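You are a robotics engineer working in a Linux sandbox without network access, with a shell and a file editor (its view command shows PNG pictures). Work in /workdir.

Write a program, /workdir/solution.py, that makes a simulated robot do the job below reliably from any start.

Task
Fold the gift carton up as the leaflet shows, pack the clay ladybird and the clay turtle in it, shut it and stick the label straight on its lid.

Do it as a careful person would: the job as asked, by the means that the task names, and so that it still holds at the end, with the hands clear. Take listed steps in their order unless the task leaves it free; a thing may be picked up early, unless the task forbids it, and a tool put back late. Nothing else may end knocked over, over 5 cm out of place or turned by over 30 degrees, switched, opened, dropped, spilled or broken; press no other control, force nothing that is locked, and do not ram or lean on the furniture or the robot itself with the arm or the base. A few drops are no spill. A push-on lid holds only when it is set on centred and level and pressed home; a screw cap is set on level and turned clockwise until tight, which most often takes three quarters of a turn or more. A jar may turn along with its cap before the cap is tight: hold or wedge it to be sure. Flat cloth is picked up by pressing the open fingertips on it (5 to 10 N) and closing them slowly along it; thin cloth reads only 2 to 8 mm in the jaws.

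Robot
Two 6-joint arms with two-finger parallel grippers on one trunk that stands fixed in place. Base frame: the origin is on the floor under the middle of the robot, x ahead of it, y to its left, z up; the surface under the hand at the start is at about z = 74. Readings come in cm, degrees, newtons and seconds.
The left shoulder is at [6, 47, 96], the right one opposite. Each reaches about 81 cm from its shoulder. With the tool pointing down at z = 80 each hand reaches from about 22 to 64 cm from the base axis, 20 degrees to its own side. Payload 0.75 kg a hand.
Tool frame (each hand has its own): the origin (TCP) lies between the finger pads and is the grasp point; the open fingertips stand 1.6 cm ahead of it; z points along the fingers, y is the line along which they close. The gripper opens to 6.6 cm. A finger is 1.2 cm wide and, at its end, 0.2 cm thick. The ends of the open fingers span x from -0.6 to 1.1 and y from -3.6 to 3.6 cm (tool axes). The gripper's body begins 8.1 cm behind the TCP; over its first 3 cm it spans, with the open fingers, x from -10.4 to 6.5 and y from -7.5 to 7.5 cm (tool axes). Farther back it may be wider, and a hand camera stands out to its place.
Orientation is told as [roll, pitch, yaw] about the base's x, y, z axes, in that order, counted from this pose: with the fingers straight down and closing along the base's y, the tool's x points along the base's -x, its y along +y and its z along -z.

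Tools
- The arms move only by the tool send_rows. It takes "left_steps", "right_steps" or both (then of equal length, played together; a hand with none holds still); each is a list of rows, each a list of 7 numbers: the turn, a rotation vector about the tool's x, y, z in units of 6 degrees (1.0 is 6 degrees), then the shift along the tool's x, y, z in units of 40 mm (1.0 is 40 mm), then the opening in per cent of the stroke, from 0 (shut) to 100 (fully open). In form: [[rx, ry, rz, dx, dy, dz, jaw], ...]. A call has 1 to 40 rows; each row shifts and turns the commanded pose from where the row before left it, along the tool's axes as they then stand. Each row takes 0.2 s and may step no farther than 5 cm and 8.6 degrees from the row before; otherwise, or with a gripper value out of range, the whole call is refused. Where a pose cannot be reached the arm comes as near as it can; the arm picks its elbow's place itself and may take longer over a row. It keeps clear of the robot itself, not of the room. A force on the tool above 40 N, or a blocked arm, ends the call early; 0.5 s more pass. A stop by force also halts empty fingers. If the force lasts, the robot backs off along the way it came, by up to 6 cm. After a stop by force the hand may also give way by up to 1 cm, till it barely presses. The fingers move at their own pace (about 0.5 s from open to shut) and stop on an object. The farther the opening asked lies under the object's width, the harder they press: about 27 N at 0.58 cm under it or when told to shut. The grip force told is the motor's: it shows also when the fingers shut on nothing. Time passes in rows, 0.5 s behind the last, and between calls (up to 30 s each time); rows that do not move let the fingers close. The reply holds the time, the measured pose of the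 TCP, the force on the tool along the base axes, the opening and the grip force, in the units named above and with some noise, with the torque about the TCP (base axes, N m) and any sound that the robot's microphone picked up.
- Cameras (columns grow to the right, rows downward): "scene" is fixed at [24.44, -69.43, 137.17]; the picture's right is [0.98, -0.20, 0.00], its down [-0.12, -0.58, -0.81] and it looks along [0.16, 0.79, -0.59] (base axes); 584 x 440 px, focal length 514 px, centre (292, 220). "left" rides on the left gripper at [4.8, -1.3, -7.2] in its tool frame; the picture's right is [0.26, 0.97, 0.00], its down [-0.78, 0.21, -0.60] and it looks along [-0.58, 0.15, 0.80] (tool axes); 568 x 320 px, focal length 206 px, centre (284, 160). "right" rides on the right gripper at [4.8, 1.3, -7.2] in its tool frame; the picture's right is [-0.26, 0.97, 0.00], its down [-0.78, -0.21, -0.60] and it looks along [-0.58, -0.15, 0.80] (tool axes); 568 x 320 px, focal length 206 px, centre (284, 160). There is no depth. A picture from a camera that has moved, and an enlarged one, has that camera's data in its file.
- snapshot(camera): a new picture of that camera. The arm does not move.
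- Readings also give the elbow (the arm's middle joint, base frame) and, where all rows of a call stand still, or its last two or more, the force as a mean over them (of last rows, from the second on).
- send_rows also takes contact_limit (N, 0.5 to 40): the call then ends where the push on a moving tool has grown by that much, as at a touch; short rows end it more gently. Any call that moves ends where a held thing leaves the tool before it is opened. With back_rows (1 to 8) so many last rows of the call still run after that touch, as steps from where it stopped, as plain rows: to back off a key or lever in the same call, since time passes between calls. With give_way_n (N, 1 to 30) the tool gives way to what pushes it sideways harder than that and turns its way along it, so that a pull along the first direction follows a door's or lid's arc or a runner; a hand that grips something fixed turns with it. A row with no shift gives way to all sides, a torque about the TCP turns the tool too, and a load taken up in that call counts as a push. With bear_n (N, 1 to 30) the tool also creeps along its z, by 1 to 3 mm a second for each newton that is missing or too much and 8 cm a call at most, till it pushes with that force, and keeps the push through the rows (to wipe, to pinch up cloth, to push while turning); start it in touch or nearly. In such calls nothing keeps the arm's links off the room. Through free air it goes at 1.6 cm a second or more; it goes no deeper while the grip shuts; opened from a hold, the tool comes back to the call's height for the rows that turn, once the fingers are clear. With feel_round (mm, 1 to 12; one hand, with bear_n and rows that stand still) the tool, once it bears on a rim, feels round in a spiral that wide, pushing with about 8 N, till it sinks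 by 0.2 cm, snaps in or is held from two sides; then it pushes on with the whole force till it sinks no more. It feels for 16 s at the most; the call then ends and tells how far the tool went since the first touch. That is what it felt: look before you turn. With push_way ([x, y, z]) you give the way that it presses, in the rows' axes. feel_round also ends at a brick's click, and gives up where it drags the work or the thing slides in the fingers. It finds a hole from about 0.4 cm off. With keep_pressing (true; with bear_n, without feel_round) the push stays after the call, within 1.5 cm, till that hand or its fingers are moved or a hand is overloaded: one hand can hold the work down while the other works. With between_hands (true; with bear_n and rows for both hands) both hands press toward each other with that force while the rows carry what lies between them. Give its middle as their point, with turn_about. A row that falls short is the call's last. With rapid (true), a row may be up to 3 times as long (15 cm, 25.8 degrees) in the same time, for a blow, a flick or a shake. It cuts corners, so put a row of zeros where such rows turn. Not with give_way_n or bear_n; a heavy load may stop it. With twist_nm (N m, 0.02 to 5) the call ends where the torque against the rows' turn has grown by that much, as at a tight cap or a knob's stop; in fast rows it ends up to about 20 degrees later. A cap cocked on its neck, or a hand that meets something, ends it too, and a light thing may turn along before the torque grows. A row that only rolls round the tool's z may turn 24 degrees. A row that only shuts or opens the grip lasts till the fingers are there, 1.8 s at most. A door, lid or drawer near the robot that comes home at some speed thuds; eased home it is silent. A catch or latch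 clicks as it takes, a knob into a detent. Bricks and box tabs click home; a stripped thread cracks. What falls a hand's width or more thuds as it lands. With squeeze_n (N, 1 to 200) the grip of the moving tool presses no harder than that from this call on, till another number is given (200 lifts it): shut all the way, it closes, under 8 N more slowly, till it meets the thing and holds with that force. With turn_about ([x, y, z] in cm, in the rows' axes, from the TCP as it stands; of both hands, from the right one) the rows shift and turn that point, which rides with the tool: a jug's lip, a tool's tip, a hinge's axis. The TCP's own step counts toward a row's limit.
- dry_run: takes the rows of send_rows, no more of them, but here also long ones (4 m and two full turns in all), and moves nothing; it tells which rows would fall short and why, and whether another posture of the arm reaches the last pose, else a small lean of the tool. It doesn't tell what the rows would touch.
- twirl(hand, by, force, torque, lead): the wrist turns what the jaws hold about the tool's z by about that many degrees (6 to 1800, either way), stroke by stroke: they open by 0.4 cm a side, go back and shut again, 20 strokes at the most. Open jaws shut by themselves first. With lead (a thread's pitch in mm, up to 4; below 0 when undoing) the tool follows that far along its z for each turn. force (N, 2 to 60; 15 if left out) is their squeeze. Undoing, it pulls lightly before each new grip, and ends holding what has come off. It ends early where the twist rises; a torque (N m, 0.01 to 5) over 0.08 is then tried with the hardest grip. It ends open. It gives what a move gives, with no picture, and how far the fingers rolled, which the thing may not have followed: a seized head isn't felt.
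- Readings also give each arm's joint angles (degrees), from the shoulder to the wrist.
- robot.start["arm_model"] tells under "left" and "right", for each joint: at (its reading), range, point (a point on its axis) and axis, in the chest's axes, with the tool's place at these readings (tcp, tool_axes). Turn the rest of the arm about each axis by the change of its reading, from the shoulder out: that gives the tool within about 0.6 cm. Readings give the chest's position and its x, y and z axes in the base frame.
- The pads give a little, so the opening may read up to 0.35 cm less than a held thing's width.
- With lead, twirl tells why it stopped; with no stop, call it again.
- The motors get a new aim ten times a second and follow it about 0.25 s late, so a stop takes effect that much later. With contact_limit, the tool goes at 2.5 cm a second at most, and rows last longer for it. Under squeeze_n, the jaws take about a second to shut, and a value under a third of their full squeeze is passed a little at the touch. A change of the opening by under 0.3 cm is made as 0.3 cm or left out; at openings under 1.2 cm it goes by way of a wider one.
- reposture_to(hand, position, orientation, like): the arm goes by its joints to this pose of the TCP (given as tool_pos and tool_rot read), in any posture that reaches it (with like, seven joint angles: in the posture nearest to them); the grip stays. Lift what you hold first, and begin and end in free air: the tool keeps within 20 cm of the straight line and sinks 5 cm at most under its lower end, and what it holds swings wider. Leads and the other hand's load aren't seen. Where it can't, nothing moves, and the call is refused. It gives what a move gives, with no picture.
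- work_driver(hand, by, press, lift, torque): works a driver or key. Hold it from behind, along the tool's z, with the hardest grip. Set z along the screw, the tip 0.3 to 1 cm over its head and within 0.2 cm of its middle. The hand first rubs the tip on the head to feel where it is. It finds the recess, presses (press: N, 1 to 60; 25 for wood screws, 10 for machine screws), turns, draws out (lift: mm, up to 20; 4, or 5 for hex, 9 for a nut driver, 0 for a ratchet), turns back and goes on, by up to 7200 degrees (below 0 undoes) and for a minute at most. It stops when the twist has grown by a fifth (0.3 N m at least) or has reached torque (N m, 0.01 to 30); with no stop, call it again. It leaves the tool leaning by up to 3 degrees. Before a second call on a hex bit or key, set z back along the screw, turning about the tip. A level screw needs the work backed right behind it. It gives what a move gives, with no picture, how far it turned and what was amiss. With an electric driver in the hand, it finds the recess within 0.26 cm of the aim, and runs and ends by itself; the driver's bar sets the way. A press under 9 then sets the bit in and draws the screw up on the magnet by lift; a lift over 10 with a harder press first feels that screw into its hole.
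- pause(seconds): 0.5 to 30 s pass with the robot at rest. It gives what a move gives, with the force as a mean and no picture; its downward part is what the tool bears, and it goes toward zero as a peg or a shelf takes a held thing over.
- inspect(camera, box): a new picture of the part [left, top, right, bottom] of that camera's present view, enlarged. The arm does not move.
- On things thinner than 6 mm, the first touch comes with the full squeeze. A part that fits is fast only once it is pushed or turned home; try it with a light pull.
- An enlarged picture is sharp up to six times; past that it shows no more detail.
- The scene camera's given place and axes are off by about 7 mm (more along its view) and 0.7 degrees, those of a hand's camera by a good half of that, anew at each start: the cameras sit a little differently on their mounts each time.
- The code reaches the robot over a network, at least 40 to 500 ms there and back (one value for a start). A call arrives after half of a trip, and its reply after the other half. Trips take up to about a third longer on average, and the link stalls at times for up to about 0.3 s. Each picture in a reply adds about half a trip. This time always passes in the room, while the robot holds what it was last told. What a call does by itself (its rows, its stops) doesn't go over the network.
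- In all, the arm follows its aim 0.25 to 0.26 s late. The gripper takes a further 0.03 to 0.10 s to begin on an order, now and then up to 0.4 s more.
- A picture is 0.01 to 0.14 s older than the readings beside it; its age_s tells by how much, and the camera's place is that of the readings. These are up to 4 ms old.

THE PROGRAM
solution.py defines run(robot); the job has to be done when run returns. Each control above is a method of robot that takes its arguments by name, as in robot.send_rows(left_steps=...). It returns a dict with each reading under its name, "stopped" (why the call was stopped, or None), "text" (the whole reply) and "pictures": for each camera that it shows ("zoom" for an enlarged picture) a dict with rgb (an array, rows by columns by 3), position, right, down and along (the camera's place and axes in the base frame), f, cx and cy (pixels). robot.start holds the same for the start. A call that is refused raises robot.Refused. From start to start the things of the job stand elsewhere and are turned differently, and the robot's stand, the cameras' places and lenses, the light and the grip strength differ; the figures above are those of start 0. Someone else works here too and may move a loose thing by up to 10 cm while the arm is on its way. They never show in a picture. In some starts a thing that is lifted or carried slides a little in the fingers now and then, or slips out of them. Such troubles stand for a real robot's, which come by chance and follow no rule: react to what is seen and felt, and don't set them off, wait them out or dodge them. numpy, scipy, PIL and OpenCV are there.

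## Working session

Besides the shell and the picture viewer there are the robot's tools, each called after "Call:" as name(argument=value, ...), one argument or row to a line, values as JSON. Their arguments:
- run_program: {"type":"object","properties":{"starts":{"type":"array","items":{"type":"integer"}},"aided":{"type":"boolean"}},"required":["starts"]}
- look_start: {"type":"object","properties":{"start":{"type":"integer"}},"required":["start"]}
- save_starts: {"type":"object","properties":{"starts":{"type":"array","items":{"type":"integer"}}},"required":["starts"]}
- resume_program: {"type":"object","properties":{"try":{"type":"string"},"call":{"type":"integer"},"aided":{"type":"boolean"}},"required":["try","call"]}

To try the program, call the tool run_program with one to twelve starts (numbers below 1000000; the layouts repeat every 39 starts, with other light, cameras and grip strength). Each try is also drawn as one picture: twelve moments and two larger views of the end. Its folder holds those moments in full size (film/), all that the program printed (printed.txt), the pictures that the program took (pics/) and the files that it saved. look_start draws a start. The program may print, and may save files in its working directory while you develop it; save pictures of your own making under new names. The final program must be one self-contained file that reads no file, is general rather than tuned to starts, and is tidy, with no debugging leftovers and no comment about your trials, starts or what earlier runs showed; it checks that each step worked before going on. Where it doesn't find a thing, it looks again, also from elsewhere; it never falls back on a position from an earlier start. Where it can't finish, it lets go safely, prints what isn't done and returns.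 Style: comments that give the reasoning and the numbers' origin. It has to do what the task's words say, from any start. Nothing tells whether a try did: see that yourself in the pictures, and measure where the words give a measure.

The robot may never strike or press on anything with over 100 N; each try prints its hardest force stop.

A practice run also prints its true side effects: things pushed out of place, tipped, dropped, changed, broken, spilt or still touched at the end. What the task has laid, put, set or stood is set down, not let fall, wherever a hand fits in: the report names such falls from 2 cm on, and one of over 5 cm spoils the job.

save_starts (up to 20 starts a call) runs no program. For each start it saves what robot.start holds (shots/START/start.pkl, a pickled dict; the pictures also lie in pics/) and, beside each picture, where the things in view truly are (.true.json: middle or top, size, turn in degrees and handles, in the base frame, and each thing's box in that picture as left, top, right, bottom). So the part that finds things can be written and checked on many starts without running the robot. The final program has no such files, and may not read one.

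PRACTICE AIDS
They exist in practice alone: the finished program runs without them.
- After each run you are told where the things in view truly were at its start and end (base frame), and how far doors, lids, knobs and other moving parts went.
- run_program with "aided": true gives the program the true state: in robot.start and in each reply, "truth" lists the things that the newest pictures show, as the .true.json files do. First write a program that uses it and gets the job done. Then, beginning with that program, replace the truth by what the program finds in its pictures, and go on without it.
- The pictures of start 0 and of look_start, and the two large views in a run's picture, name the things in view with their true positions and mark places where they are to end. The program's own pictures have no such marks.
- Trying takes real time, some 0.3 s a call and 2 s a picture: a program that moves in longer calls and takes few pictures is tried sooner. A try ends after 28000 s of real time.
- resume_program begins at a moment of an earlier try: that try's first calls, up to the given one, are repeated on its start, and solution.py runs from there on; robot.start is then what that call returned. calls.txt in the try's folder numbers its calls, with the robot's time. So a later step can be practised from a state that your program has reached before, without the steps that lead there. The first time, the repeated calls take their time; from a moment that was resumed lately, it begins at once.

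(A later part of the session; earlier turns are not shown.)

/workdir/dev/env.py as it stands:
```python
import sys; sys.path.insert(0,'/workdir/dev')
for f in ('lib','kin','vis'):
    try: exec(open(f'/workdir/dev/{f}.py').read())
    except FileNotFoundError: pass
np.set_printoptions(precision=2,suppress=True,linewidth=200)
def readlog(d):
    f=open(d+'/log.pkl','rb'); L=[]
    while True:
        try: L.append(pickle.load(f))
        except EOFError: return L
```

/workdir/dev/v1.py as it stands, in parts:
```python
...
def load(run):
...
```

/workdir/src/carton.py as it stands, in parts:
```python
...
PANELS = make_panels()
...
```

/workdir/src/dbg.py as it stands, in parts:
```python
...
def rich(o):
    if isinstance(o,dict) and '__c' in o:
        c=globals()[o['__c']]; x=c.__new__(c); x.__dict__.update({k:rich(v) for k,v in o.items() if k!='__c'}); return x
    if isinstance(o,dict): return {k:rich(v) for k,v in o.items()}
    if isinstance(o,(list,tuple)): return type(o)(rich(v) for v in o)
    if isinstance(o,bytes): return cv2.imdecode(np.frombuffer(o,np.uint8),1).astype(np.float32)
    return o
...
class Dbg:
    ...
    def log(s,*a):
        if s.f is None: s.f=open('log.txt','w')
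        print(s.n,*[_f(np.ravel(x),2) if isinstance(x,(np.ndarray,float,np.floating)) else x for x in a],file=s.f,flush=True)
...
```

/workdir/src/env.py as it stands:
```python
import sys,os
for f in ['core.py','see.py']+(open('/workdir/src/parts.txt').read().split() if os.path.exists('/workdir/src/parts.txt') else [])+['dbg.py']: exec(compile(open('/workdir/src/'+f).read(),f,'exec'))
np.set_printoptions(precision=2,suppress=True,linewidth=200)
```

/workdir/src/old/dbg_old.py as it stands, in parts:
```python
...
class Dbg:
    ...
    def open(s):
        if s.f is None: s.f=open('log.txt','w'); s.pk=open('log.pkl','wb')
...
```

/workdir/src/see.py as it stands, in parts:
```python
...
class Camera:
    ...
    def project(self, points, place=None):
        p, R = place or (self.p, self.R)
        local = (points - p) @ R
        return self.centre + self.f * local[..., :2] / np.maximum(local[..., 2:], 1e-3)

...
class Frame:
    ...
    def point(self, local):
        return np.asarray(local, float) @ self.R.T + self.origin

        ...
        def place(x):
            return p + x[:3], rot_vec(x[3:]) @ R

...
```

```bash
cd /workdir; cat > dev/seg.sh <<'E'
#!/bin/bash
# seg.sh run_start from to : log lines between call numbers
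awk -v a=$2 -v b=$3 '$1>=a && $1<=b' /workdir/runs/$1/log.txt | sed 's/-0\.0\([] |]\)/0\1/g; s/\([[ |]\)0\.0\([] |]\)/\10\2/g; s/\([[ |-]\)0\.\([0-9]\)/\1.\2/g' | grep -vE "^[0-9]+ survey\+[0-9]+ [^=C]*$" | cut -c1-${W:-200}
E
chmod +x dev/seg.sh; grep "== STEP" runs/056_start18/log.txt | cut -c1-50 | tr '\n' ';'; dev/seg.sh 056_start18 155 215
```

```text
0 == STEP take_stock t=0 18:24:54;32 == STEP clear_the_way ladybird t=66 18:25:38;32 == STEP clear_the_way turtle t=66 18:25:38;32 == STEP fold_walls t=66 18:25:38;106 == STEP fold_ears left t=252 18:28:56;132 == STEP fold_ears right t=320 18:30:23;158 == STEP fold_sides t=388 18:31:48;218 == STEP pack ladybird t=526 18:35:17;236 == STEP pack turtle t=560 18:35:45;255 == STEP bend_flaps left t=597 18:36:12;310 == STEP bend_flaps right t=736 18:39:38;336 == STEP shut_lid t=802 18:41:11;158 >> fit .2s 36.1 .9 .5 moved -.2 .1 .8 err .04 -.15 -.55 mis .016 front 82/78 back 82/77 rfe 98/99 rbe 98/101
158 == STEP fold_sides t=388 18:31:48
158 >> fit .2s 36.2 .8 .3 moved 0 -.1 -.1 err .08 -.22 -.68 mis .015 front 82/78 back 82/77 lo -2/0 ro -1/0
159 pinch_right_side+4 l[2.4 7.5 10.3|-.1 -.1 .1|g6.59] 
161 pinch_right_side+6 l[2.5 7.5 8.3|0 -.1 0|g2.95] 
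162 pinch_right_side+6 l[2.5 7.5 3.4|.1 -.1 .2|g2.95] 
163 pinch_right_side+6 l[2.6 7.5 3.4|.1 -.1 .1|g0.18] lbe=91 C[36.1 .6 74.8 0 .0]
164 pinch_right_side+12 r[-2.5 -21.3 7.8|0 0 0|g4.00] 
165 pinch_right_side+13 l[4.3 8.2 4.1|.2 0 .1|g0.18] r[-2.7 -21.5 2.1|-.1 -.2 -.2|g4.00] bw=69 C[36.5 1.3 76.4 1.0 20.0]
166 pinch_right_side+14 r[-2.9 -18.0 2.1|-.3 -.2 -.1|g4.00] 
167 pinch_right_side+15 l[1.8 8.4 2.7|-.1 .1 -.1|g0.18] r[-2.7 -17.7 2.9|-.1 -.1 -.4|g4.00] bw=90 lbe=90 low=2 riw=2 row=4 rwt=3 C[36.5 1.2 75.1 3.0 2.0]
168 raise_flap+4 r[-2.2 -7.2 11.6|.1 -.2 -.1|g4.00] riw=5 row=83 rwt=6
169 raise_flap+5 r[-2.5 -18.8 13.1|-.2 -.1 -.3|g4.00] riw=1 rwt=1
171 roll_side+16 r[-.9 -19.8 9.5|-.1 0 0|g0.00] lbe=92 row=38 C[36.3 1.3 75.0 3.0 2.0]
172 roll_side+17 r[-.7 -6.3 5.9|0 .1 .1|g6.30] riw=12 row=89 rwt=77 C[36.4 1.4 74.8 4.0 1.0]
173 roll_side+19 r[-.5 -7.4 1.6|0 .4 .4|g1.55] rbe=89 rfe=89 riw=99 rwt=74
174 roll_side+21 r[-.5 -7.6 1.6|.1 .2 .4|g0.90] riw=110 rwt=70
175 pinch_right_side+20 r[-.9 -7.7 1.7|-.4 .3 0|g0.83]  C[36.1 1.4 74.7 3.0 0]
176 pinch_right_side+21 l[1.9 8.2 7.8|-.1 0 0|g2.99]  C[36.2 1.3 74.9 2.0 1.0]
177 pinch_right_side+23 l[-2.7 7.5 9.6|-.1 -.1 0|g2.99] 
178 pinch_right_side+23 l[-2.7 7.4 4.8|-.1 -.2 .2|g2.99] 
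179 pinch_right_side+23 l[-2.5 7.9 4.6|.1 .3 0|g0.18] lfe=91 C[36.4 1.1 74.9 2.0 1.0]
180 pinch_right_side+24 r[-.6 -8.1 1.7|-.1 -.1 0|g0.83] 
181 pinch_right_side+25 r[-.6 -8.1 1.7|-.1 -.1 0|g0.86] 
182 pinch_right_side+27 l[-2.0 8.0 3.8|0 .4 -.4|g0.18] fw=89 lfe=88
183 pinch_right_side+28 r[-.6 -8.1 1.6|-.1 -.1 -.1|g0.83] 
184 pinch_right_side+29 r[-.6 -8.1 1.6|-.1 -.1 -.1|g0.83] l[-1.9 7.6 10.2|.1 0 0|g2.99] lfe=90 riw=109 rwt=72
185 close_left_side+5 l[-2.7 21.7 8.6|-.1 -.1 -.1|g3.89] 
186 close_left_side+6 r[-.5 -8.1 6.0|0 -.1 -.2|g0.83] l[-2.6 21.8 4.0|0 0 0|g3.89] low=-3 C[36.6 1.1 79.6 2.0 3.0]
187 close_left_side+7 l[-2.6 17.8 4.0|0 .1 .1|g3.89] 
188 close_left_side+8 r[-.7 -8.0 1.6|-.2 -.1 -.1|g0.83] l[-2.5 17.5 4.1|0 .1 -.1|g3.89] liw=4 low=9 lwt=4 C[36.4 1.1 75.1 1.0 2.0]
189 raise_flap+4 l[-2.0 7.1 11.7|.2 .1 0|g3.89] liw=6 low=84 lwt=6
190 raise_flap+5 l[-2.3 18.6 13.3|0 -.1 -.1|g3.89] liw=1 lwt=1
191 roll_side+16 l[-.8 19.9 9.5|0 .1 0|g0.00] low=39
192 roll_side+17 l[-.6 6.2 6.1|0 -.2 .3|g6.30] liw=13 low=89 lwt=76 riw=107 rwt=74 C[36.7 1.1 74.9 0 1.0]
193 roll_side+19 l[-.1 7.7 1.9|.4 -.1 .6|g1.58] lbe=89 liw=94 C[36.7 1.0 74.7 0 .0]
194 roll_side+21 l[-.1 8.0 1.8|.4 .2 .6|g0.86] liw=109 lwt=71
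195 latch_side+3 l[-.2 8.0 1.8|.3 .1 .3|g0.83] liw=106 lwt=75
196 latch_side+4 l[-.2 8.0 1.8|.3 .1 .3|g0.94] 
197 !! heard: click
197 latch_side+5 l[.2 8.0 .9|.4 .1 .2|g0.97] liw=99 lwt=81
198 latch_side+6 l[-.1 7.9 .7|.2 -.1 .1|g1.94]  C[36.7 1.0 74.9 0 1.0]
199 latch_side+7 l[-2.0 8.1 8.3|0 -.1 -.1|g1.94] riw=105 rwt=76
200 press_rim+5 l[-1.5 7.6 8.4|0 -.2 -.1|g0.00] 
201 press_rim+5 l[-1.4 7.9 8.4|.1 .1 -.1|g0.00] 
202 press_rim+5 l[-1.5 7.8 8.5|0 .0 0|g0.00] 
203 press_rim+6 l[-1.6 7.9 8.9|-.1 .1 -.1|g0.00] liw=84 lwt=95 riw=103 rwt=77
204 latch_side+3 r[-.7 -7.8 1.6|-.2 .1 .1|g0.83]  C[36.5 1.3 75.0 1.0 2.0]
205 latch_side+4 r[-.5 -7.8 1.5|0 .2 0|g0.94]  C[36.7 1.2 74.9 1.0 1.0]
206 latch_side+5 r[-.3 -7.8 .8|-.1 .1 .1|g0.94] 
207 latch_side+6 r[-.2 -7.7 .7|.1 .3 .1|g2.05] 
208 latch_side+7 r[-2.2 -8.4 8.1|-.1 -.2 -.4|g2.05] 
209 press_rim+5 r[-1.6 -7.8 8.5|-.1 0 0|g0.00] 
210 !! heard: click
210 press_rim+6 r[-1.5 -7.9 8.8|0 -.1 -.2|g0.00] riw=86 rwt=95
211 press_rim+5 l[-1.5 7.6 8.7|0 -.2 .2|g0.00] 
212 press_rim+5 l[-1.4 7.8 8.6|.1 0 .1|g0.00] 
213 press_rim+6 l[-1.5 7.9 8.9|0 .1 -.1|g0.00] 
214 let_go+6 l[-2.9 13.0 23.9|0 -.1 .1|g2.48] 
215 let_go+6 r[-2.9 -13.0 23.8|0 0 -.1|g2.48] 
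```

```bash
cd /workdir; dev/seg.sh 056_start3 131 194
```

```text
131 >> fit .2s 35.3 1.9 -.1 moved 0 .1 .1 err .01 -.01 -.05 mis .012 front 81/76 back 73/74 rfe 98/99 rbe 100/101
131 == STEP fold_sides t=359 18:31:43
131 >> fit .2s 35.3 1.9 -.1 moved 0 .0 0 err .01 -.01 -.05 mis .011 front 81/76 back 73/74 lo -2/0 ro -2/0
132 pinch_right_side+4 l[3.0 7.5 10.6|0 -.1 .1|g6.59] 
134 pinch_right_side+6 l[3.0 7.6 8.6|0 0 0|g3.03] 
135 pinch_right_side+6 l[3.0 7.5 3.7|0 -.1 .1|g3.03] 
136 pinch_right_side+6 l[3.0 7.5 3.7|0 -.1 .1|g0.18] lbe=90 C[35.2 1.5 74.8 -1.0 0]
137 pinch_right_side+12 r[-2.6 -21.3 7.8|-.1 0 0|g3.92] 
138 pinch_right_side+13 l[4.1 8.2 4.1|0 -.1 .1|g0.18] r[-2.7 -21.5 2.1|-.1 -.3 -.1|g3.92] bw=71 C[35.5 2.0 76.1 0 16.0]
139 pinch_right_side+14 r[-2.6 -18.0 2.2|-.1 -.2 -.1|g3.92] 
140 pinch_right_side+15 l[1.8 8.4 2.8|-.2 .2 0|g0.22] r[-2.7 -17.7 3.2|-.1 -.2 -.1|g3.96] bw=93 low=3 riw=3 row=4 rwt=3 C[35.4 2.2 75.1 1.0 2.0]
141 raise_flap+4 r[-2.2 -7.4 11.4|0 -.4 -.3|g3.96] riw=6 rlw=-4 row=81 rwt=7
142 raise_flap+5 r[-2.5 -18.8 13.0|-.2 -.1 -.3|g3.92] riw=1
143 roll_side+16 r[-1.0 -20.0 9.4|-.2 -.2 -.2|g0.00] rwt=1
144 roll_side+17 r[-.6 -6.3 6.2|.1 .1 .4|g6.33] low=1 riw=69 row=89 rwt=21 C[35.5 2.3 74.7 3.0 0]
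145 roll_side+19 r[-.4 -7.1 2.1|.1 .7 .9|g1.78] rbe=92 rfe=90 riw=127 rwt=38
146 roll_side+21 r[-.4 -7.5 2.0|.1 .3 .8|g1.00] rbe=90 riw=123 rwt=54
147 pinch_right_side+20 r[-.4 -7.6 2.0|.1 .4 .3|g0.85] riw=121 rwt=58
148 pinch_right_side+21 l[2.0 8.1 7.7|0 -.1 -.1|g3.00] lid=-7 C[35.5 2.3 74.9 2.0 1.0]
149 pinch_right_side+23 l[-2.7 7.5 9.7|0 -.1 0|g3.00] riw=119 rlw=-2 rwt=60
150 pinch_right_side+23 l[-2.8 7.5 4.8|-.1 -.1 .1|g3.00] 
151 pinch_right_side+23 l[-2.7 8.0 4.6|.1 .4 -.1|g0.22] lfe=93
152 pinch_right_side+24 r[-.4 -7.8 2.0|.1 .2 .3|g0.81]  C[35.7 2.2 74.9 2.0 1.0]
153 pinch_right_side+25 r[-.4 -7.8 2.0|.1 .2 .3|g0.89] 
154 pinch_right_side+27 l[-2.0 8.1 4.1|0 .5 -.1|g0.22] lfe=90 C[36.2 1.9 74.7 0 .0]
155 pinch_right_side+28 r[-.1 -8.0 2.0|.4 0 .3|g0.85] 
156 pinch_right_side+29 r[-.1 -8.0 1.9|.4 0 .2|g0.81] l[-1.8 7.7 10.1|.2 .1 -.1|g3.00] bw=91 C[36.2 1.9 74.9 0 1.0]
157 close_left_side+5 l[-2.5 21.9 8.6|.1 .1 -.2|g3.92] 
158 close_left_side+6 r[-.6 -8.0 6.0|-.1 0 -.2|g0.81] l[-2.6 21.8 4.0|-.1 0 0|g3.92] low=-1 C[35.6 2.0 79.2 1.0 3.0]
159 close_left_side+7 l[-2.7 17.7 3.9|-.1 -.1 0|g3.92] 
160 close_left_side+8 r[-.6 -8.0 1.9|-.1 0 .2|g0.81] l[-2.5 17.5 4.2|0 .1 0|g3.92] liw=4 low=9 lwt=4 C[35.7 2.0 75.1 0 2.0]
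161 raise_flap+4 l[-2.2 7.0 11.7|0 .0 0|g3.92] fw=78 liw=5 low=86 lwt=6 rwt=62
162 raise_flap+5 l[-2.3 18.8 13.5|0 .1 .1|g3.92] liw=1 lwt=1
164 roll_side+16 l[-.7 19.7 9.6|.1 0 .1|g0.00]  C[35.8 2.1 74.9 0 1.0]
165 roll_side+17 l[-.5 6.2 6.1|.2 -.2 .3|g6.36] lbe=93 liw=23 low=90 lwt=64 C[35.9 2.1 74.7 -1.0 0]
166 !! stopped in row 9 (left hand): the held thing left the tool; the commanded pose is now the measured one
169 roll_side+19 l[-.3 7.9 1.3|.3 .1 .1|g1.44] lbe=90 liw=115 lwt=59
170 roll_side+21 l[-.3 8.1 1.3|.2 .3 0|g0.89] liw=119
171 latch_side+3 l[-.4 8.1 1.6|.1 .2 .1|g0.85] lwt=61 C[35.8 2.1 74.9 0 1.0]
172 latch_side+4 l[-.4 8.1 1.6|.1 .2 .1|g0.93] 
173 latch_side+5 l[-.2 8.1 1.0|.1 .2 .3|g0.93]  C[35.8 2.0 74.7 -1.0 0]
174 latch_side+6 l[-.2 7.9 .8|.1 0 .1|g2.04] liw=115 lwt=56
175 latch_side+7 l[-2.0 8.2 8.5|0 .0 0|g2.04] lfe=88 liw=70 low=52 lwt=33 C[35.8 2.1 75.1 0 2.0]
176 press_rim+5 l[-1.5 7.6 8.7|0 -.2 .2|g0.00] 
177 press_rim+5 l[-1.5 7.9 8.5|0 .1 0|g0.00] 
178 press_rim+6 l[-1.5 8.1 8.9|0 .3 -.1|g0.00] lfe=90 low=49 riw=117 C[35.8 2.1 74.9 0 1.0]
179 press_rim+5 l[-1.5 8.0 8.5|0 .2 0|g0.00] 
180 press_rim+5 l[-1.5 8.0 8.5|0 .2 0|g0.00] 
181 press_rim+5 l[-1.5 7.8 8.5|0 0 0|g0.00] 
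182 press_rim+6 l[-1.5 7.9 9.0|0 .1 0|g0.00] low=47 rwt=64
183 roll_side+16 l[-.6 12.1 12.6|0 0 .1|g6.59] riw=115
184 !! stopped in row 14 (left hand): the held thing left the tool; the commanded pose is now the measured one
187 roll_side+17 l[-.4 6.6 5.7|.2 .2 -.1|g6.33] lfe=98 low=77 lwt=12 rwt=65
188 roll_side+19 l[-.6 6.8 2.4|-.1 -1.0 1.1|g4.88] lfe=94 liw=116 lwt=-2 C[35.9 2.1 74.7 -1.0 0]
189 roll_side+21 l[-.6 6.8 2.4|-.1 -1.0 1.1|g4.88] lfe=93
189 ## Upset roll_side+21 the left side did not roll over
190 let_go+6 l[-1.5 12.6 16.3|0 -.2 .1|g6.55] liw=69 C[35.9 2.1 74.9 -1.0 1.0]
191 let_go+6 r[-1.3 -12.1 16.8|.2 .2 .1|g3.29] bw=76 rbe=84 rfe=87 riw=76 row=69 rwt=39 C[28.3 -7.4 82.7 31.0 63.0]
192 survey+4 l[0 18.3 21.8|0 -.1 .1|g6.55] r[.2 -18.4 21.9|.2 0 .2|g6.40] low=50 lwt=4 riw=69 row=52 C[27.7 -5.4 79.4 22.0 71.0]
194 >> fit .3s 33.0 -2.0 7.3 moved -2.3 -3.9 7.3 err 5.26 3.36 -14.70 mis .282 front 71/79 back -42/76 lo 49/50 ro 51/52
194 ## Upset match+2 the carton does not look as it should
```

```bash
cd /workdir; dev/seg.sh 056_start25 156 232 | grep -vE "press_rim\+5|raise_flap\+5"
```

```text
156 >> fit .2s 35.7 -1.0 -2.8 moved 0 -.1 -.2 err .81 .11 .17 mis .014 front 81/77 back 70/73 rfe 98/99 rbe 100/101
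156 == STEP fold_sides t=404 18:32:47
156 >> fit .1s 35.8 -1.0 -2.8 moved 0 .0 0 err .86 .11 .17 mis .013 front 80/77 back 70/73 lo -2/0 ro -2/0
157 pinch_right_side+4 l[3.1 7.6 10.6|0 0 0|g6.61] 
159 pinch_right_side+6 l[3.0 7.8 8.5|-.1 .2 -.1|g3.00] 
160 pinch_right_side+6 l[3.1 7.7 8.6|0 .1 0|g3.00] 
161 pinch_right_side+6 l[3.1 7.6 3.6|-.1 0 0|g3.00] 
162 pinch_right_side+6 l[3.0 7.6 3.6|-.1 0 -.1|g0.17] lbe=90 C[34.9 -1.5 74.8 -3.0 0]
163 pinch_right_side+12 r[-2.4 -21.3 7.6|.2 -.1 -.2|g3.95] 
164 pinch_right_side+13 l[4.1 8.4 4.0|0 .1 0|g0.17] r[-2.8 -21.3 2.3|-.2 0 0|g3.95] bw=71 C[35.2 -.8 76.0 -3.0 14.0]
165 pinch_right_side+14 r[-2.7 -18.0 2.3|-.1 -.2 0|g3.95] 
166 pinch_right_side+15 l[1.9 8.4 2.8|0 .2 0|g0.20] r[-2.6 -17.7 3.4|-.1 -.1 .1|g3.95] bw=93 low=3 riw=3 row=5 rwt=3 C[35.1 -.8 75.0 -2.0 2.0]
167 raise_flap+4 r[-1.4 -8.0 11.3|.7 -1.0 -.4|g4.03] low=8 riw=-13 row=78 rwt=-10 C[35.1 -.8 75.8 -2.0 7.0]
169 roll_side+16 r[-.8 -19.9 9.6|0 -.2 .1|g0.00] 
170 !! stopped in row 17 (right hand): the force on the tool passed its limit at 40 N (the readings are from after the stop); the commanded pose is now the measured one
172 ## Upset roll_side+17 stopped in row 17 (right hand): the force on the tool passed its limit at 40 N (the readings are from after the stop); the commanded pose is now the measured one
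172 roll_side+17 r[1.9 -10.8 9.7|0 0 0|g0.00] low=1 riw=13 row=61 rwt=8 C[37.1 1.2 74.7 3.0 0]
173 let_go+6 l[.2 14.3 17.4|0 -.1 0|g2.69] riw=6 row=37 rwt=1 C[37.2 7.4 74.7 -5.0 0]
174 let_go+6 r[1.3 -17.3 24.5|.1 .1 .2|g6.61] bw=75 lbe=101
177 >> fit .3s 37.9 7.5 -4.9 moved 2.1 8.5 -2.1 err .66 .11 .08 mis .034 front 82/77 back 70/75 lo -1/1 ro 42/37
178 drag+9 l[-2.9 0 9.0|-.1 0 .1|g6.58] 
180 drag+10 l[-4.5 -7.9 9.1|0 .1 .1|g6.58] bw=72 fw=70 rfe=79 row=35 C[35.7 2.3 74.8 -1.0 0]
183 >> fit .2s 36.4 2.4 -1.5 moved .9 2.4 -1.5 err .67 .15 -.50 mis .016 front 74/70 back 68/72 lo -2/1 ro 40/35
184 pinch_right_side+4 l[3.2 8.2 10.8|0 -.1 0|g6.58] 
186 pinch_right_side+6 l[3.2 8.3 8.8|0 .1 0|g3.02] 
187 pinch_right_side+6 l[3.1 8.3 3.8|-.1 0 .1|g3.02] 
188 pinch_right_side+6 l[3.1 8.3 3.7|-.1 .1 0|g0.17] lbe=90 C[35.7 2.6 74.7 -2.0 0]
189 pinch_right_side+18 l[1.8 8.3 2.8|-.2 0 .0|g0.20] bw=93 lbe=92 C[35.5 2.6 74.9 -2.0 1.0]
190 roll_side+16 r[-.8 -19.8 9.7|0 .0 .1|g0.00] 
191 roll_side+17 r[-.5 -6.1 6.3|.1 .2 .5|g6.30] rfe=89 riw=72 rlw=-4 row=88 rwt=19 C[35.5 2.7 74.7 -2.0 0]
192 roll_side+19 r[-.6 -7.2 2.0|0 .6 .7|g1.65] rbe=92 riw=125 row=90 rwt=43
193 roll_side+21 r[-.5 -7.6 1.8|0 .2 .6|g0.87] rbe=90 riw=123 rwt=57
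194 pinch_right_side+20 r[-.5 -7.6 1.9|0 .4 .2|g0.84] riw=120 rwt=59
195 pinch_right_side+21 l[1.8 8.3 7.8|-.2 0 .0|g3.00] lid=-6 C[35.5 2.7 75.0 -2.0 2.0]
196 pinch_right_side+23 l[-3.3 7.6 10.0|-.1 0 .1|g3.00] riw=119 rlw=-2 rwt=61
197 pinch_right_side+23 l[-3.5 7.5 4.8|-.3 -.1 0|g3.00] 
198 pinch_right_side+23 l[-3.3 8.0 4.6|0 .4 -.3|g0.20] lfe=90 C[35.7 2.5 75.0 -2.0 2.0]
199 pinch_right_side+24 r[-.4 -7.9 1.8|.1 0 .1|g0.81] 
200 pinch_right_side+25 r[-.4 -8.0 1.8|.1 0 .1|g0.81] 
201 pinch_right_side+27 l[-2.4 8.0 4.1|-.4 .4 -.1|g0.20] lfe=87 C[36.4 2.0 74.7 -4.0 0]
202 pinch_right_side+28 r[.1 -8.2 1.8|.5 -.3 .1|g0.84] 
203 pinch_right_side+29 r[0 -8.3 1.8|.5 -.3 .1|g0.84] l[-1.8 7.7 10.1|.1 .1 -.1|g3.00] bw=91
204 close_left_side+5 l[-2.8 22.0 8.6|-.2 .2 -.1|g3.89]  C[36.4 2.1 74.9 -4.0 1.0]
205 close_left_side+6 r[-.5 -8.1 6.1|0 -.1 -.1|g0.81] l[-2.5 21.9 4.0|0 .1 .1|g3.89]  C[35.6 2.3 79.5 -1.0 3.0]
206 close_left_side+7 l[-2.6 17.7 3.9|-.1 -.1 0|g3.89] low=-2
207 close_left_side+8 r[-.5 -8.1 1.8|0 -.2 .1|g0.81] l[-2.6 17.5 4.1|-.1 .1 -.1|g3.89] liw=4 low=9 lwt=4 C[35.7 2.2 75.1 -2.0 2.0]
208 raise_flap+4 l[-2.3 7.2 11.5|0 .2 -.1|g3.89] liw=5 low=84 lwt=6
210 roll_side+16 l[-.9 19.9 9.4|-.1 .2 -.1|g0.00]  C[35.8 2.4 75.0 -3.0 2.0]
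211 roll_side+17 l[-.7 6.2 5.9|-.1 -.2 .1|g6.36] lfe=90 liw=24 low=90 lwt=66 C[35.8 2.4 74.8 -3.0 0]
212 roll_side+19 l[-.1 7.9 1.3|.4 .1 0|g1.40] lbe=90 liw=112 lwt=62
213 roll_side+21 l[-.2 8.1 1.2|.3 .3 0|g0.87] liw=117
214 latch_side+3 l[-.3 8.1 1.5|.1 .1 0|g0.84] lwt=64
215 latch_side+4 l[-.3 8.1 1.5|.1 .1 0|g0.92] 
216 latch_side+5 l[-.2 8.1 .8|.1 .2 .2|g0.95] 
217 latch_side+6 l[-.1 8.1 .8|.1 .2 .1|g2.02] liw=114 lwt=59
218 latch_side+7 l[-2.1 8.0 8.4|-.1 -.2 0|g2.02] lfe=87 liw=69 low=56 lwt=35 C[35.7 2.5 75.2 -3.0 3.0]
223 press_rim+6 l[-1.4 7.9 8.9|.1 .1 -.1|g0.00] riw=117 rwt=62 C[35.7 2.5 75.0 -3.0 2.0]
226 press_rim+6 l[-1.6 7.9 8.9|-.1 .1 -.1|g0.00] lfe=92
227 roll_side+16 l[-.6 12.1 12.4|0 .0 0|g6.61] riw=116 rwt=64
228 roll_side+17 l[-.7 6.6 5.7|-.1 .2 -.1|g6.38] lfe=100 low=76 lwt=31
229 roll_side+19 l[-.4 6.6 3.0|.1 -1.2 1.7|g5.21] lfe=104 liw=125 low=80 lwt=-12 C[35.7 2.5 74.7 -3.0 0]
230 roll_side+21 l[-.4 6.6 3.0|.1 -1.2 1.7|g5.21] 
230 ## Upset roll_side+21 the left side did not roll over
231 let_go+6 l[-1.7 12.6 16.2|-.1 -.1 0|g6.61] liw=72 C[35.7 2.5 75.1 -3.0 3.0]
232 let_go+6 r[-1.4 -12.2 16.9|0 .2 .3|g3.36] lfe=100 low=50 lwt=-2 rbe=86 rfe=87 riw=69 row=52 rwt=37 C[32.5 1.7 79.5 4.0 75.0]
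```

```bash
cd /workdir; dev/seg.sh 056_start9 152 226 | grep -E "=|##|!!" | cut -c1-170; grep -n "" runs/042_start3/log.txt | cut -d: -f2- | cut -c1-170 | head -60
```

```text
152 == STEP fold_sides t=416 18:32:43
157 pinch_right_side+6 l[3.3 7.5 3.6|0 -.1 -.1|g0.18] lbe=91 C[35.6 6.9 74.8 -2.0 0]
159 pinch_right_side+13 l[4.1 8.2 4.0|0 -.1 0|g0.18] r[-2.6 -21.4 2.1|-.1 -.1 -.1|g3.98] bw=70 C[35.9 7.5 75.8 0 12.0]
161 pinch_right_side+15 l[2.1 8.4 2.9|.1 .1 .1|g0.20] r[-2.6 -17.5 3.1|-.1 0 -.2|g3.98] bw=93 low=3 riw=2 row=4 rwt=3 C[35.8 7.7 75.1 0 2.0]
162 raise_flap+4 r[-1.2 -7.9 11.3|1.1 -.9 -.4|g4.07] low=7 riw=-13 row=78 rwt=-10 C[35.8 7.8 75.7 0 7.0]
163 raise_flap+5 r[-2.2 -18.7 13.2|.2 0 -.1|g3.98] low=3 riw=0 C[35.7 7.8 75.0 0 2.0]
164 roll_side+16 r[-.8 -19.6 9.6|0 .2 .1|g0.00] rwt=1
165 !! stopped in row 18 (right hand): the force on the tool passed its limit at 40 N (the readings are from after the stop); the commanded pose is now the measured one
167 ## Upset roll_side+17 stopped in row 18 (right hand): the force on the tool passed its limit at 40 N (the readings are from after the stop); the commanded pose is now
167 roll_side+17 r[3.3 -10.8 9.8|-.1 .2 .1|g0.57] low=1 riw=11 row=60 rwt=7 C[38.2 10.3 74.8 7.0 0]
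168 let_go+6 l[.6 14.7 17.4|0 -.2 -.1|g2.68] lid=-5 riw=6 row=37 rwt=1 C[38.5 15.7 74.7 4.0 0]
169 let_go+6 r[2.3 -17.5 24.3|-.1 .1 0|g6.56] bw=75 lbe=102
175 drag+10 l[-6.5 -7.6 8.7|0 .4 -.2|g6.58] bw=71 fw=74 rfe=96 row=35 C[36.5 9.2 74.7 0 .0]
183 pinch_right_side+6 l[3.3 8.3 3.8|-.1 0 0|g0.18] lbe=91 C[36.5 9.5 74.7 -1.0 0]
184 pinch_right_side+18 l[2.1 8.4 2.9|.1 .2 .1|g0.18] bw=93 C[36.9 9.5 74.9 1.0 1.0]
186 roll_side+17 r[-.6 -6.1 6.6|.1 .3 .8|g6.38] riw=69 rlw=-4 row=88 rwt=18 C[36.9 9.5 74.7 2.0 0]
187 roll_side+19 r[-.6 -7.1 2.5|-.1 .7 1.2|g1.67] rbe=92 rfe=90 riw=125 row=90 rwt=40
188 roll_side+21 r[-.6 -7.5 2.4|-.1 .3 1.1|g0.99] rbe=90 riw=124 rwt=53
189 pinch_right_side+20 r[-.6 -7.5 2.4|-.1 .4 .7|g0.86] rwt=57
190 pinch_right_side+21 l[2.1 8.2 7.9|.1 0 .1|g2.99] riw=121 C[36.9 9.5 75.0 2.0 1.0]
191 pinch_right_side+23 l[-2.9 7.6 9.7|.1 0 0|g2.99] rlw=-1
193 pinch_right_side+23 l[-3.0 8.1 4.4|-.1 .5 -.4|g0.20] lfe=92 C[37.1 9.5 74.9 1.0 1.0]
196 pinch_right_side+27 l[-2.1 8.1 4.0|-.2 .5 -.2|g0.20] lfe=88 C[37.8 9.1 74.7 -1.0 0]
198 pinch_right_side+29 r[-.2 -8.0 2.3|.3 0 .6|g0.84] l[-2.0 7.6 10.2|0 0 .0|g2.99] bw=91 fw=76 rwt=59 C[37.8 9.1 74.9 -1.0 1.0]
202 close_left_side+8 r[-.6 -7.8 2.3|-.1 .2 .6|g0.84] l[-2.7 17.6 4.1|-.1 .2 -.2|g3.89] liw=4 low=8 lwt=4 C[37.2 9.3 75.0 0 2.0]
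203 raise_flap+4 l[-2.2 7.2 11.7|0 .2 0|g3.89] liw=5 lwt=6 riw=120
204 raise_flap+5 l[-2.4 18.8 13.3|0 .1 -.1|g3.89] liw=1 lwt=1
206 roll_side+16 l[-1.0 19.8 9.6|-.2 0 .1|g0.00] fw=77 rwt=60
207 roll_side+17 l[-.6 6.2 5.9|.1 -.1 .1|g6.27] lbe=93 lfe=90 liw=29 low=90 lwt=62 C[37.4 9.4 74.8 -1.0 1.0]
208 roll_side+19 l[0 8.0 1.4|.5 .2 .1|g1.43] lbe=91 liw=105 lwt=68
209 roll_side+21 l[-.1 8.2 1.3|.4 .4 .1|g0.88] liw=111
212 latch_side+5 l[0 8.2 .7|.2 .3 .1|g0.99] liw=115 lwt=64
213 latch_side+6 l[-.2 8.0 .6|.1 .1 0|g1.98] liw=112 lwt=60
214 latch_side+7 l[-2.1 8.1 8.4|0 -.2 0|g1.98] lfe=88 liw=66 low=54 lwt=38 riw=118 C[37.3 9.4 75.1 -1.0 3.0]
215 press_rim+5 l[-1.6 7.7 8.4|-.1 -.1 -.1|g0.00] low=52
217 press_rim+6 l[-1.5 8.0 9.0|0 .2 0|g0.00] lfe=91 low=50 rwt=62 C[37.3 9.4 74.9 -1.0 1.0]
219 press_rim+6 l[-1.5 7.9 9.0|0 .1 0|g0.00] low=48
220 roll_side+16 l[-.6 12.0 12.6|0 0 .1|g6.60] riw=116
221 roll_side+17 l[-.5 6.7 5.7|.1 .3 -.1|g6.31] lfe=99 low=77 rwt=64
222 !! stopped in row 9 (left hand): the force on the tool passed its limit at 40 N (the readings are from after the stop); the commanded pose is now the measured one
223 !! REFUSED reposture_to it found no way there; nothing moved
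224 !! REFUSED reposture_to it found no way there; nothing moved
224 ## Upset roll_side+19 stopped in row 9 (left hand): the force on the tool passed its limit at 40 N (the readings are from after the stop); the commanded pose is now t
224 roll_side+19 l[-.4 6.3 3.5|0 .0 0|g5.17] lfe=122 liw=126 low=87 lwt=-14 C[37.3 9.4 74.7 -2.0 0]
225 let_go+6 l[-1.6 11.3 18.4|-.2 .1 -.1|g6.56] fw=82 liw=72 C[37.3 9.5 75.2 -1.0 3.0]
226 let_go+6 r[-1.5 -12.3 16.6|.1 -.1 -.3|g3.34] lfe=98 low=49 lwt=2 rbe=86 rfe=88 riw=70 row=52 rwt=36 C[29.4 4.8 79.4 -3.0 71.0]
170 MARK up
171 over r[-0.70 -6.27 6.03] lag[-0.05 0.12 0.26] F[-6 -9 3] g6.33 | bw=88 low=1 rbe=101 rfe=98 riw=13 rlw=1 row=87 rwt=76 C0.2,0.3,0.1 y3 t0
172 near r[-0.22 -7.67 1.88] lag[0.30 0.14 0.62] F[2 5 1] g1.26 | bw=88 fw=77 low=1 rbe=91 rfe=91 riw=106 row=90 rwt=70 C0.2,0.3,0.1 y3 t0
173 pinched r[-0.27 -7.79 1.83] lag[0.25 0.02 0.57] F[4 5 -1] g0.93 | bw=88 fw=77 low=1 rbe=90 rfe=90 riw=112 row=90 rwt=68 C0.1,0.3,0.1 y3 t0
175 alone l[1.91 7.83 8.76] lag[-0.05 -0.07 -0.04] F[-1 -0 -7] g3.00 r[-0.39 -7.91 1.81] lag[0.11 0.07 0.11] F[-1 -3 8] g0.85 | fw=77 lid=1 rbe=90 rfe=90 riw=112 rlw=1 ro
177 nudged l[-5.93 4.63 4.28] lag[-0.63 0.13 -0.22] F[-10 10 6] g0.00 r[-0.29 -8.13 1.80] lag[0.21 -0.16 0.10] F[0 -3 10] g0.85 | bw=87 fw=78 rbe=90 rfe=90 riw=112 rlw=1 
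178 square l[-6.90 4.45 8.97] lag[0.10 -0.04 -0.03] F[1 -0 -7] g0.00 r[-0.29 -8.12 1.81] lag[0.21 -0.15 0.11] F[1 -3 11] g0.85 | bw=87 fw=79 lid=1 rbe=90 rfe=90 riw=112 r
182 lifted l[-2.33 21.93 3.95] lag[-0.01 0.16 0.06] F[-5 2 5] g4.00 r[-0.48 -8.13 6.05] lag[0.02 -0.16 -0.15] F[6 9 -7] g0.85 | bw=87 fw=80 low=-2 rbe=90 rfe=90 riw=111 r
184 down l[-2.38 17.55 4.01] lag[-0.10 0.17 -0.21] F[-2 1 -9] g4.00 r[-0.66 -8.04 1.77] lag[-0.16 -0.07 0.07] F[-3 -4 15] g0.81 | bw=87 fw=80 liw=4 low=8 lwt=4 rbe=90 rfe
185 raised l[-1.99 7.08 11.52] lag[0.04 0.10 -0.12] F[-5 7 2] g4.00 | fw=80 liw=5 low=84 lwt=6 rbe=90 rfe=90 riw=110 rlw=1 row=90 rwt=70 C0.3,0.1,0.5 y-1 t3
186 free l[-2.14 18.91 13.15] lag[0.01 0.21 -0.21] F[1 1 -6] g4.00 | bw=87 fw=80 liw=1 lwt=1 lid=1 rbe=90 rfe=90 riw=110 rlw=1 row=90 rwt=70 C0.3,0.1,0.5 y-1 t2
188 MARK up
189 over l[-0.69 6.26 5.91] lag[-0.04 -0.13 0.13] F[-4 7 3] g6.33 | fw=80 liw=12 low=89 lwt=78 rbe=90 rfe=89 riw=109 row=90 rwt=71 C0.4,0.1,0.3 y-1 t1
190 near l[-0.31 7.76 1.93] lag[0.21 -0.04 0.66] F[3 -4 5] g1.55 | fw=80 liw=95 low=89 lwt=76 rbe=90 rfe=90 riw=109 row=90 rwt=71 C0.4,0.1,0.1 y-1 t0
191 pinched l[-0.29 7.94 1.88] lag[0.23 0.14 0.61] F[1 1 6] g1.04 | fw=80 liw=108 low=90 lwt=70 rbe=90 rfe=90 riw=109 row=90 rwt=71 C0.4,0.1,0.1 y-1 t0
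192 MARK both
194 eased l[-0.28 8.04 1.85] lag[0.22 0.07 0.35] F[-4 9 6] g0.89 | fw=81 liw=104 low=90 lwt=76 rbe=90 rfe=90 riw=109 row=90 rwt=71 C0.4,0.1,0.1 y-1 t0
195 drag l[-0.28 8.02 0.94] lag[0.22 0.05 0.34] F[-3 6 7] g0.96 | fw=81 liw=104 low=90 lwt=76 rbe=90 rfe=90 riw=109 rlw=1 row=90 rwt=71 C0.4,0.1,0.1 y-1 t0
196 opened l[-0.41 7.88 0.73] lag[0.09 -0.09 0.13] F[-1 3 4] g2.04 | fw=81 liw=104 low=90 lwt=75 rbe=90 rfe=89 riw=108 rlw=1 row=90 rwt=73 C0.4,0.1,0.3 y-1 t1
197 out l[-2.49 8.28 8.24] lag[-0.19 0.02 -0.15] F[0 -0 -7] g2.04 | fw=81 liw=104 low=90 lwt=75 rbe=89 rfe=89 riw=107 row=90 rwt=73 C0.4,0.1,0.3 y-1 t1
199 !! ['heard: click']
199 pressed l[-1.58 8.15 6.22] lag[-0.08 0.35 -0.08] F[2 0 22] g0.00 | fw=81 liw=98 low=89 lwt=81 rbe=89 rfe=89 riw=107 row=90 rwt=73 C0.4,0.1,0.1 y-1 t0
200 off l[-1.42 8.02 8.72] lag[0.08 0.22 -0.28] F[2 -1 -7] g0.00 | fw=87 liw=98 low=90 lwt=82 rbe=89 rfe=89 riw=105 row=90 rwt=75 C0.4,0.1,0.3 y-1 t1
203 eased r[-0.54 -7.84 1.74] lag[-0.04 0.13 0.24] F[-2 -3 4] g0.93 | bw=88 fw=87 lwt=82 lid=1 rbe=89 rfe=89 riw=105 rlw=1 row=90 rwt=76 C0.3,0.3,0.4 y0 t1
204 drag r[-0.51 -7.82 0.91] lag[-0.02 0.15 0.31] F[-3 -4 6] g0.96 | bw=88 fw=88 lwt=82 lid=1 rbe=89 rfe=89 riw=105 rlw=1 row=90 rwt=75 C0.4,0.3,0.1 y0 t0
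205 opened r[-0.56 -7.73 0.81] lag[-0.06 0.24 0.21] F[-1 -0 3] g1.96 | bw=88 fw=88 lwt=82 lid=1 rbe=89 rfe=89 riw=105 rlw=1 row=90 rwt=74 C0.4,0.2,0.1 y0 t0
206 out r[-2.37 -8.20 8.45] lag[-0.08 0.05 0.06] F[3 7 -4] g1.96 | bw=88 fw=88 lwt=82 lid=1 rbe=89 rfe=89 riw=105 rlw=1 row=90 rwt=74 C0.4,0.2,0.1 y0 t0
208 !! ['heard: click']
208 pressed r[-1.52 -8.26 6.04] lag[-0.01 -0.46 -0.26] F[6 6 23] g0.00 | bw=89 fw=89 lwt=82 lid=1 rbe=89 rfe=89 riw=85 rlw=1 row=90 rwt=95 C0.4,0.2,0.5 y0 t2
209 off r[-1.36 -7.95 9.12] lag[0.14 -0.15 0.12] F[1 1 -6] g0.00 | bw=89 fw=89 lwt=82 lid=1 rbe=89 rfe=89 riw=85 rlw=1 row=90 rwt=95 C0.3,-0.0,0.2 y0 t0
213 end l[-1.71 16.25 13.84] lag[-0.27 0.41 -0.16] F[3 -3 -2] g0.00 r[-2.21 -15.92 14.00] lag[-0.06 -0.16 0.00] F[5 7 -3] g0.00 | fw=89 liw=98 low=90 lwt=82 lid=1 riw=85 
214 MARK sides
```

```bash
cd /workdir; grep -n -A14 "def by_ear" src/old/x15.py | cut -c1-200; grep -n "by_ear(" src/old/x14.py src/old/x13.py | cut -c1-220 | head; sed -n 1,12p runs/041_start3/log.txt | cut -c1-200; grep -n "" src/geo.py | sed -n 1,40p | cut -c1-200
```

```text
25:def by_ear(K,hand,gap=0,out=0,push=0):
26-    s=SIDE[hand]; R=K.place('back')[0]; b=R@vec(cos(37),0,sin(37))
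27-    return tag(K.frame.pose(K.spot(hand+' back ear',7.6,s*10.9)+out*UP,tool(b,cam=(-1,0,0)),gap,(0,0,-push)),K)
28-def flap(K,h,a,phi): rim=min(max(phi-10,phi/2),82); return K.folded({h+' outer':a,h+' rim':rim,h+' inner':phi-rim})
29-def under(K,h,a,phi,lean,r,off):
30-    s=SIDE[h]; k=flap(K,h,a,phi); return tag(finger(K.frame,k.spot(h+' inner',-2,s*r,off),rot_y(-12+a/8)@aim(-90*s,lean,90*s),4,(0,s,0)),k)
31-def steep(h,lean): return rot_y(-13)@aim(-90*SIDE[h],lean,-90*SIDE[h])
32-def raise_flap(H,K,h):
33-    H.move({h:[under(K,h,*a) for a in ((30,15,50,18.6,-.3),(60,15,48,18.4,-.2),(85,15,46,18.4,-.2))]},speed=5); DBG.state('raised',h)
34-    H.move({h:[under(K,h,*a) for a in ((60,0,45,18.4,-.2),(40,0,48,18.8,-.5),(40,0,48,23,-.5),(45,0,45,25,0))]}); DBG.state('free',h)
35-def clamp(K,h,gap=0,z=1.2,lean=2,push=0): return tag(K.frame.pose((-.5,SIDE[h]*7.97,z),steep(h,lean),gap,(0,0,-push)),K)
36-def roll_over(H,K,h):
37-    s=SIDE[h]; F=K.frame
38-    def at(a,phi,r,gap,lean,off=-.25):
39-        k=flap(K,h,a,phi); return tag(finger(F,k.spot(h+' inner',-.8,s*r,off),steep(h,lean),gap,(0,-s,0)),k)
src/old/x14.py:25:def by_ear(K,hand,gap=0,out=0,push=0):
src/old/x14.py:33:    H.swing({h:under(0,0,52,22.5,6),o:by_ear(K,o,3,6)}); H.settle(o)
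src/old/x14.py:34:    H.move({o:by_ear(K,o,3)},speed=5); H.jaws(o,0); DBG.state('held',o)
src/old/x14.py:36:    H.move({o:by_ear(tipped,o),h:under(0,0,52,22.5,.5)},speed=4); H.look(h); DBG.state('tilted')
src/old/x14.py:38:    H.move({h:under(10,10,52,18.8,-1),o:[by_ear(K,o),by_ear(K,o,push=12)]},speed=4); DBG.state('down')
src/old/x14.py:55:    H.move({o:[by_ear(K,o),by_ear(K,o,3),by_ear(K,o,3,6)],h:P(9).shifted((0,s*6,5))}); DBG.state('done')
src/old/x13.py:40:def by_ear(K,hand,gap=0,out=0,push=0,lean=32):
src/old/x13.py:48:    H.swing({o:by_ear(K,o,3,7)}); H.settle(o)
src/old/x13.py:49:    H.move({o:[by_ear(K,o,3),by_ear(K,o)]},speed=4,hold=2); DBG.state('ear',o)
src/old/x13.py:51:    H.move({o:[by_ear(K,o),by_ear(K,o,push=12)]},speed=3); DBG.state('in',o); H.look(o); H.look('scene')
160 held l[2.72 7.63 3.31] lag[-0.17 0.10 -0.22] F[-2 4 5] g0.18 | bw=72 fw=77 lid=1 C-0.1,-0.3,0.1 y-1 t0
162 tilted l[4.18 7.93 4.12] lag[0.04 0.03 0.09] F[-6 8 1] g0.18 r[-2.20 -21.32 2.29] lag[0.13 -0.05 0.10] F[-4 -3 5] g4.07 | bw=71 lid=1 row=1 C0.6,-0.1,1.9 y1 t19
164 down l[1.81 8.26 2.63] lag[-0.15 0.36 -0.17] F[7 -5 19] g0.18 r[-2.38 -17.66 3.20] lag[-0.02 -0.10 -0.09] F[4 2 -10] g4.07 | bw=87 fw=77 low=1 riw=3 row=7 rwt=4 C0.4,0.1,0.3 y3 t1
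165 raised r[-2.43 -7.02 11.41] lag[0.04 -0.19 0.01] F[-4 -7 3] g4.07 | bw=87 low=2 rfe=98 riw=5 rlw=1 row=85 rwt=6 C0.3,0.1,0.4 y3 t2
166 free r[-2.44 -18.84 13.21] lag[-0.03 -0.15 -0.10] F[1 -0 -6] g4.07 | bw=87 fw=77 low=1 lid=1 riw=1 rwt=1 C0.3,0.2,0.3 y3 t1
168 MARK up
169 over r[-0.66 -6.23 6.04] lag[-0.01 0.16 0.26] F[-5 -8 2] g6.33 | low=1 rbe=101 rfe=98 riw=13 rlw=1 row=88 rwt=75 C0.2,0.3,0.2 y3 t0
170 !! ['stopped in row 9 (right hand): the held thing left the tool; the commanded pose is now the measured one']
173 near r[-0.21 -7.67 1.91] lag[0.30 0.14 0.65] F[4 7 -3] g1.33 | fw=77 low=1 rbe=89 rfe=90 riw=108 row=90 rwt=67 C0.2,0.3,0.2 y3 t0
174 MARK near
175 sq200 23.1 r[-0.27 -7.78 1.86] lag[0.25 0.02 0.60] F[1 2 0] g0.93 | bw=88 low=1 rbe=90 rfe=90 riw=115 row=90 rwt=65 C0.2,0.3,0.1 y3 t0
176 sq6 7.3 r[-0.28 -7.78 1.87] lag[0.23 0.03 0.61] F[0 -1 -0] g0.96 | bw=88 low=1 rbe=90 rfe=90 riw=117 row=90 rwt=63 C0.2,0.3,0.1 y3 t0
1:# offline clearance checker
2:from env import *
3:from scipy.spatial import ConvexHull
4:import itertools
5:def box(x,y,z): return np.array(list(itertools.product(x,y,z)),float)
6:def parts(hand,gap):
7:    P={}
8:    for s,n in ((1,'f+'),(-1,'f-')):
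9:        g=gap/2
10:        P[n]=np.array([(x,s*(g+y),1.6) for x in(-.2,.8) for y in(0,.2)]+[(x,s*(g+y),-4.4) for x in(-2.6,2.9) for y in(.3,2.5)]+[(x,s*(g+y),-8.1) for x in(-2.6,2.9) for y in(.3,2.7)])
11:    P['rail']=box((-2.6,2.6),(-7.5,7.5),(-8.1,-10))
12:    yc=-1.3*SIDE[hand]
13:    P['cam']=box((2.6,6.5),(yc-1,yc+1),(-7.2,-9.2))
14:    P['d405']=np.r_[box((-10.4,),(-2.1,2.1),(-9.5,)),box((-11,),(-2.1,2.1),(-12,)),box((-2,),(-2.1,2.1),(-11,-14)),box((-6.3,),(-2.1,2.1),(-11,-14))]
15:    P['wrist']=box((-3,3),(-3,3),(-10,-22))
16:    return P
17:def cloud(V,step=.5):
18:    h=ConvexHull(V); out=[V]
19:    for s in h.simplices:
20:        for a,b in ((0,1),(1,2),(0,2)):
21:            n=int(np.linalg.norm(V[s[a]]-V[s[b]])/step)+2; out.append(np.linspace(V[s[a]],V[s[b]],n))
22:    return np.concatenate(out)
23:def sd(V,pts):
24:    e=ConvexHull(V).equations; return (pts@e[:,:3].T+e[:,3]).max(1).min()
25:def panel_cloud(name,step=.4):
26:    c=PANELS[name].corners; out=[np.linspace(a,b,int(np.linalg.norm(a-b)/step)+2) for a,b in zip(c,np.roll(c,-1,0))]
27:    g=[(x,y,.15) for x in np.arange(c[:,0].min(),c[:,0].max(),.7) for y in np.arange(c[:,1].min(),c[:,1].max(),.7) if cv2.pointPolygonTest(c[:,:2].astype(np.float32),(x,y),False)>0]
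28:    return np.concatenate(out+[np.array(g).reshape(-1,3)])
29:PC={n:panel_cloud(n) for n in PANELS}
30:START=pickle.load(open('/workdir/shots/3/start.pkl','rb')); ARMS={h:Arm(h,START) for h in HANDS}
31:def world(hand,pose):
32:    W={n:(V-TIP)@pose.R.T+pose.p for n,V in parts(hand,pose.gap).items()}
33:    a=ARMS[hand]; q=a.joints_for(pose); up=rot_z(q[0])@rot_y(q[1]); fo=up@rot_y(q[2]); el=a.shoulder+up@UPPER_ARM
34:    W['fore']=box((-2.5,2.5),(-3,3),(0,30))@fo.T+el
35:    return W
36:def room(C0):
37:    return {'stand':box((0,18),(-70,70),(74,83.3)),'feeder':box((C0[0]+9.2,C0[0]+21),(C0[1]-38,C0[1]-26),(74,82.1)),'label':box((C0[0]+6.7,C0[0]+10),(C0[1]-34.5,C0[1]-29.5),(82,82.2))}
38:def check(poses,K,C0=None,lim=1.0):
39:    W={h:world(h,p) for h,p in poses.items()}; out=[]
40:    env=room(C0 if C0 is not None else (K.frame.x,K.frame.y))
```

```bash
cd /workdir/src; cat > ../dev/ov.py <<'E'
# ov.py out fit.pkl... : overlay of found (green) model on the pictures
import sys; sys.path.insert(0,'/workdir/src')
from env import *
ims=[]
for f in sys.argv[2:]:
    d=rich(pickle.load(open(f,'rb'))); K=d['found']; row=[]
    for c in d['cameras']:
        S=2; im=cv2.resize(np.clip(c.rgb,0,255).astype(np.uint8)[:,:,::-1],None,fx=S,fy=S,interpolation=cv2.INTER_CUBIC).copy()
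        for n,P in PANELS.items():
            R,t=K.place(n); px=(c.project(K.frame.point(P.corners@R.T+t))+.5)*S-.5
            cv2.polylines(im,[np.round(px*16).astype(np.int32)],True,(0,255,0),1,cv2.LINE_AA,4)
        row.append(im[:560,220:920])
    ims.append(np.hstack(row+[np.zeros_like(row[0])]*(2-len(row))))
cv2.imwrite(sys.argv[1],np.vstack(ims))
E
python3 ../dev/ov.py ../dev/v.png ../runs/056_start18/my/fit_158.pkl ../runs/056_start25/my/fit_156.pkl
```

```text
(no output)
```

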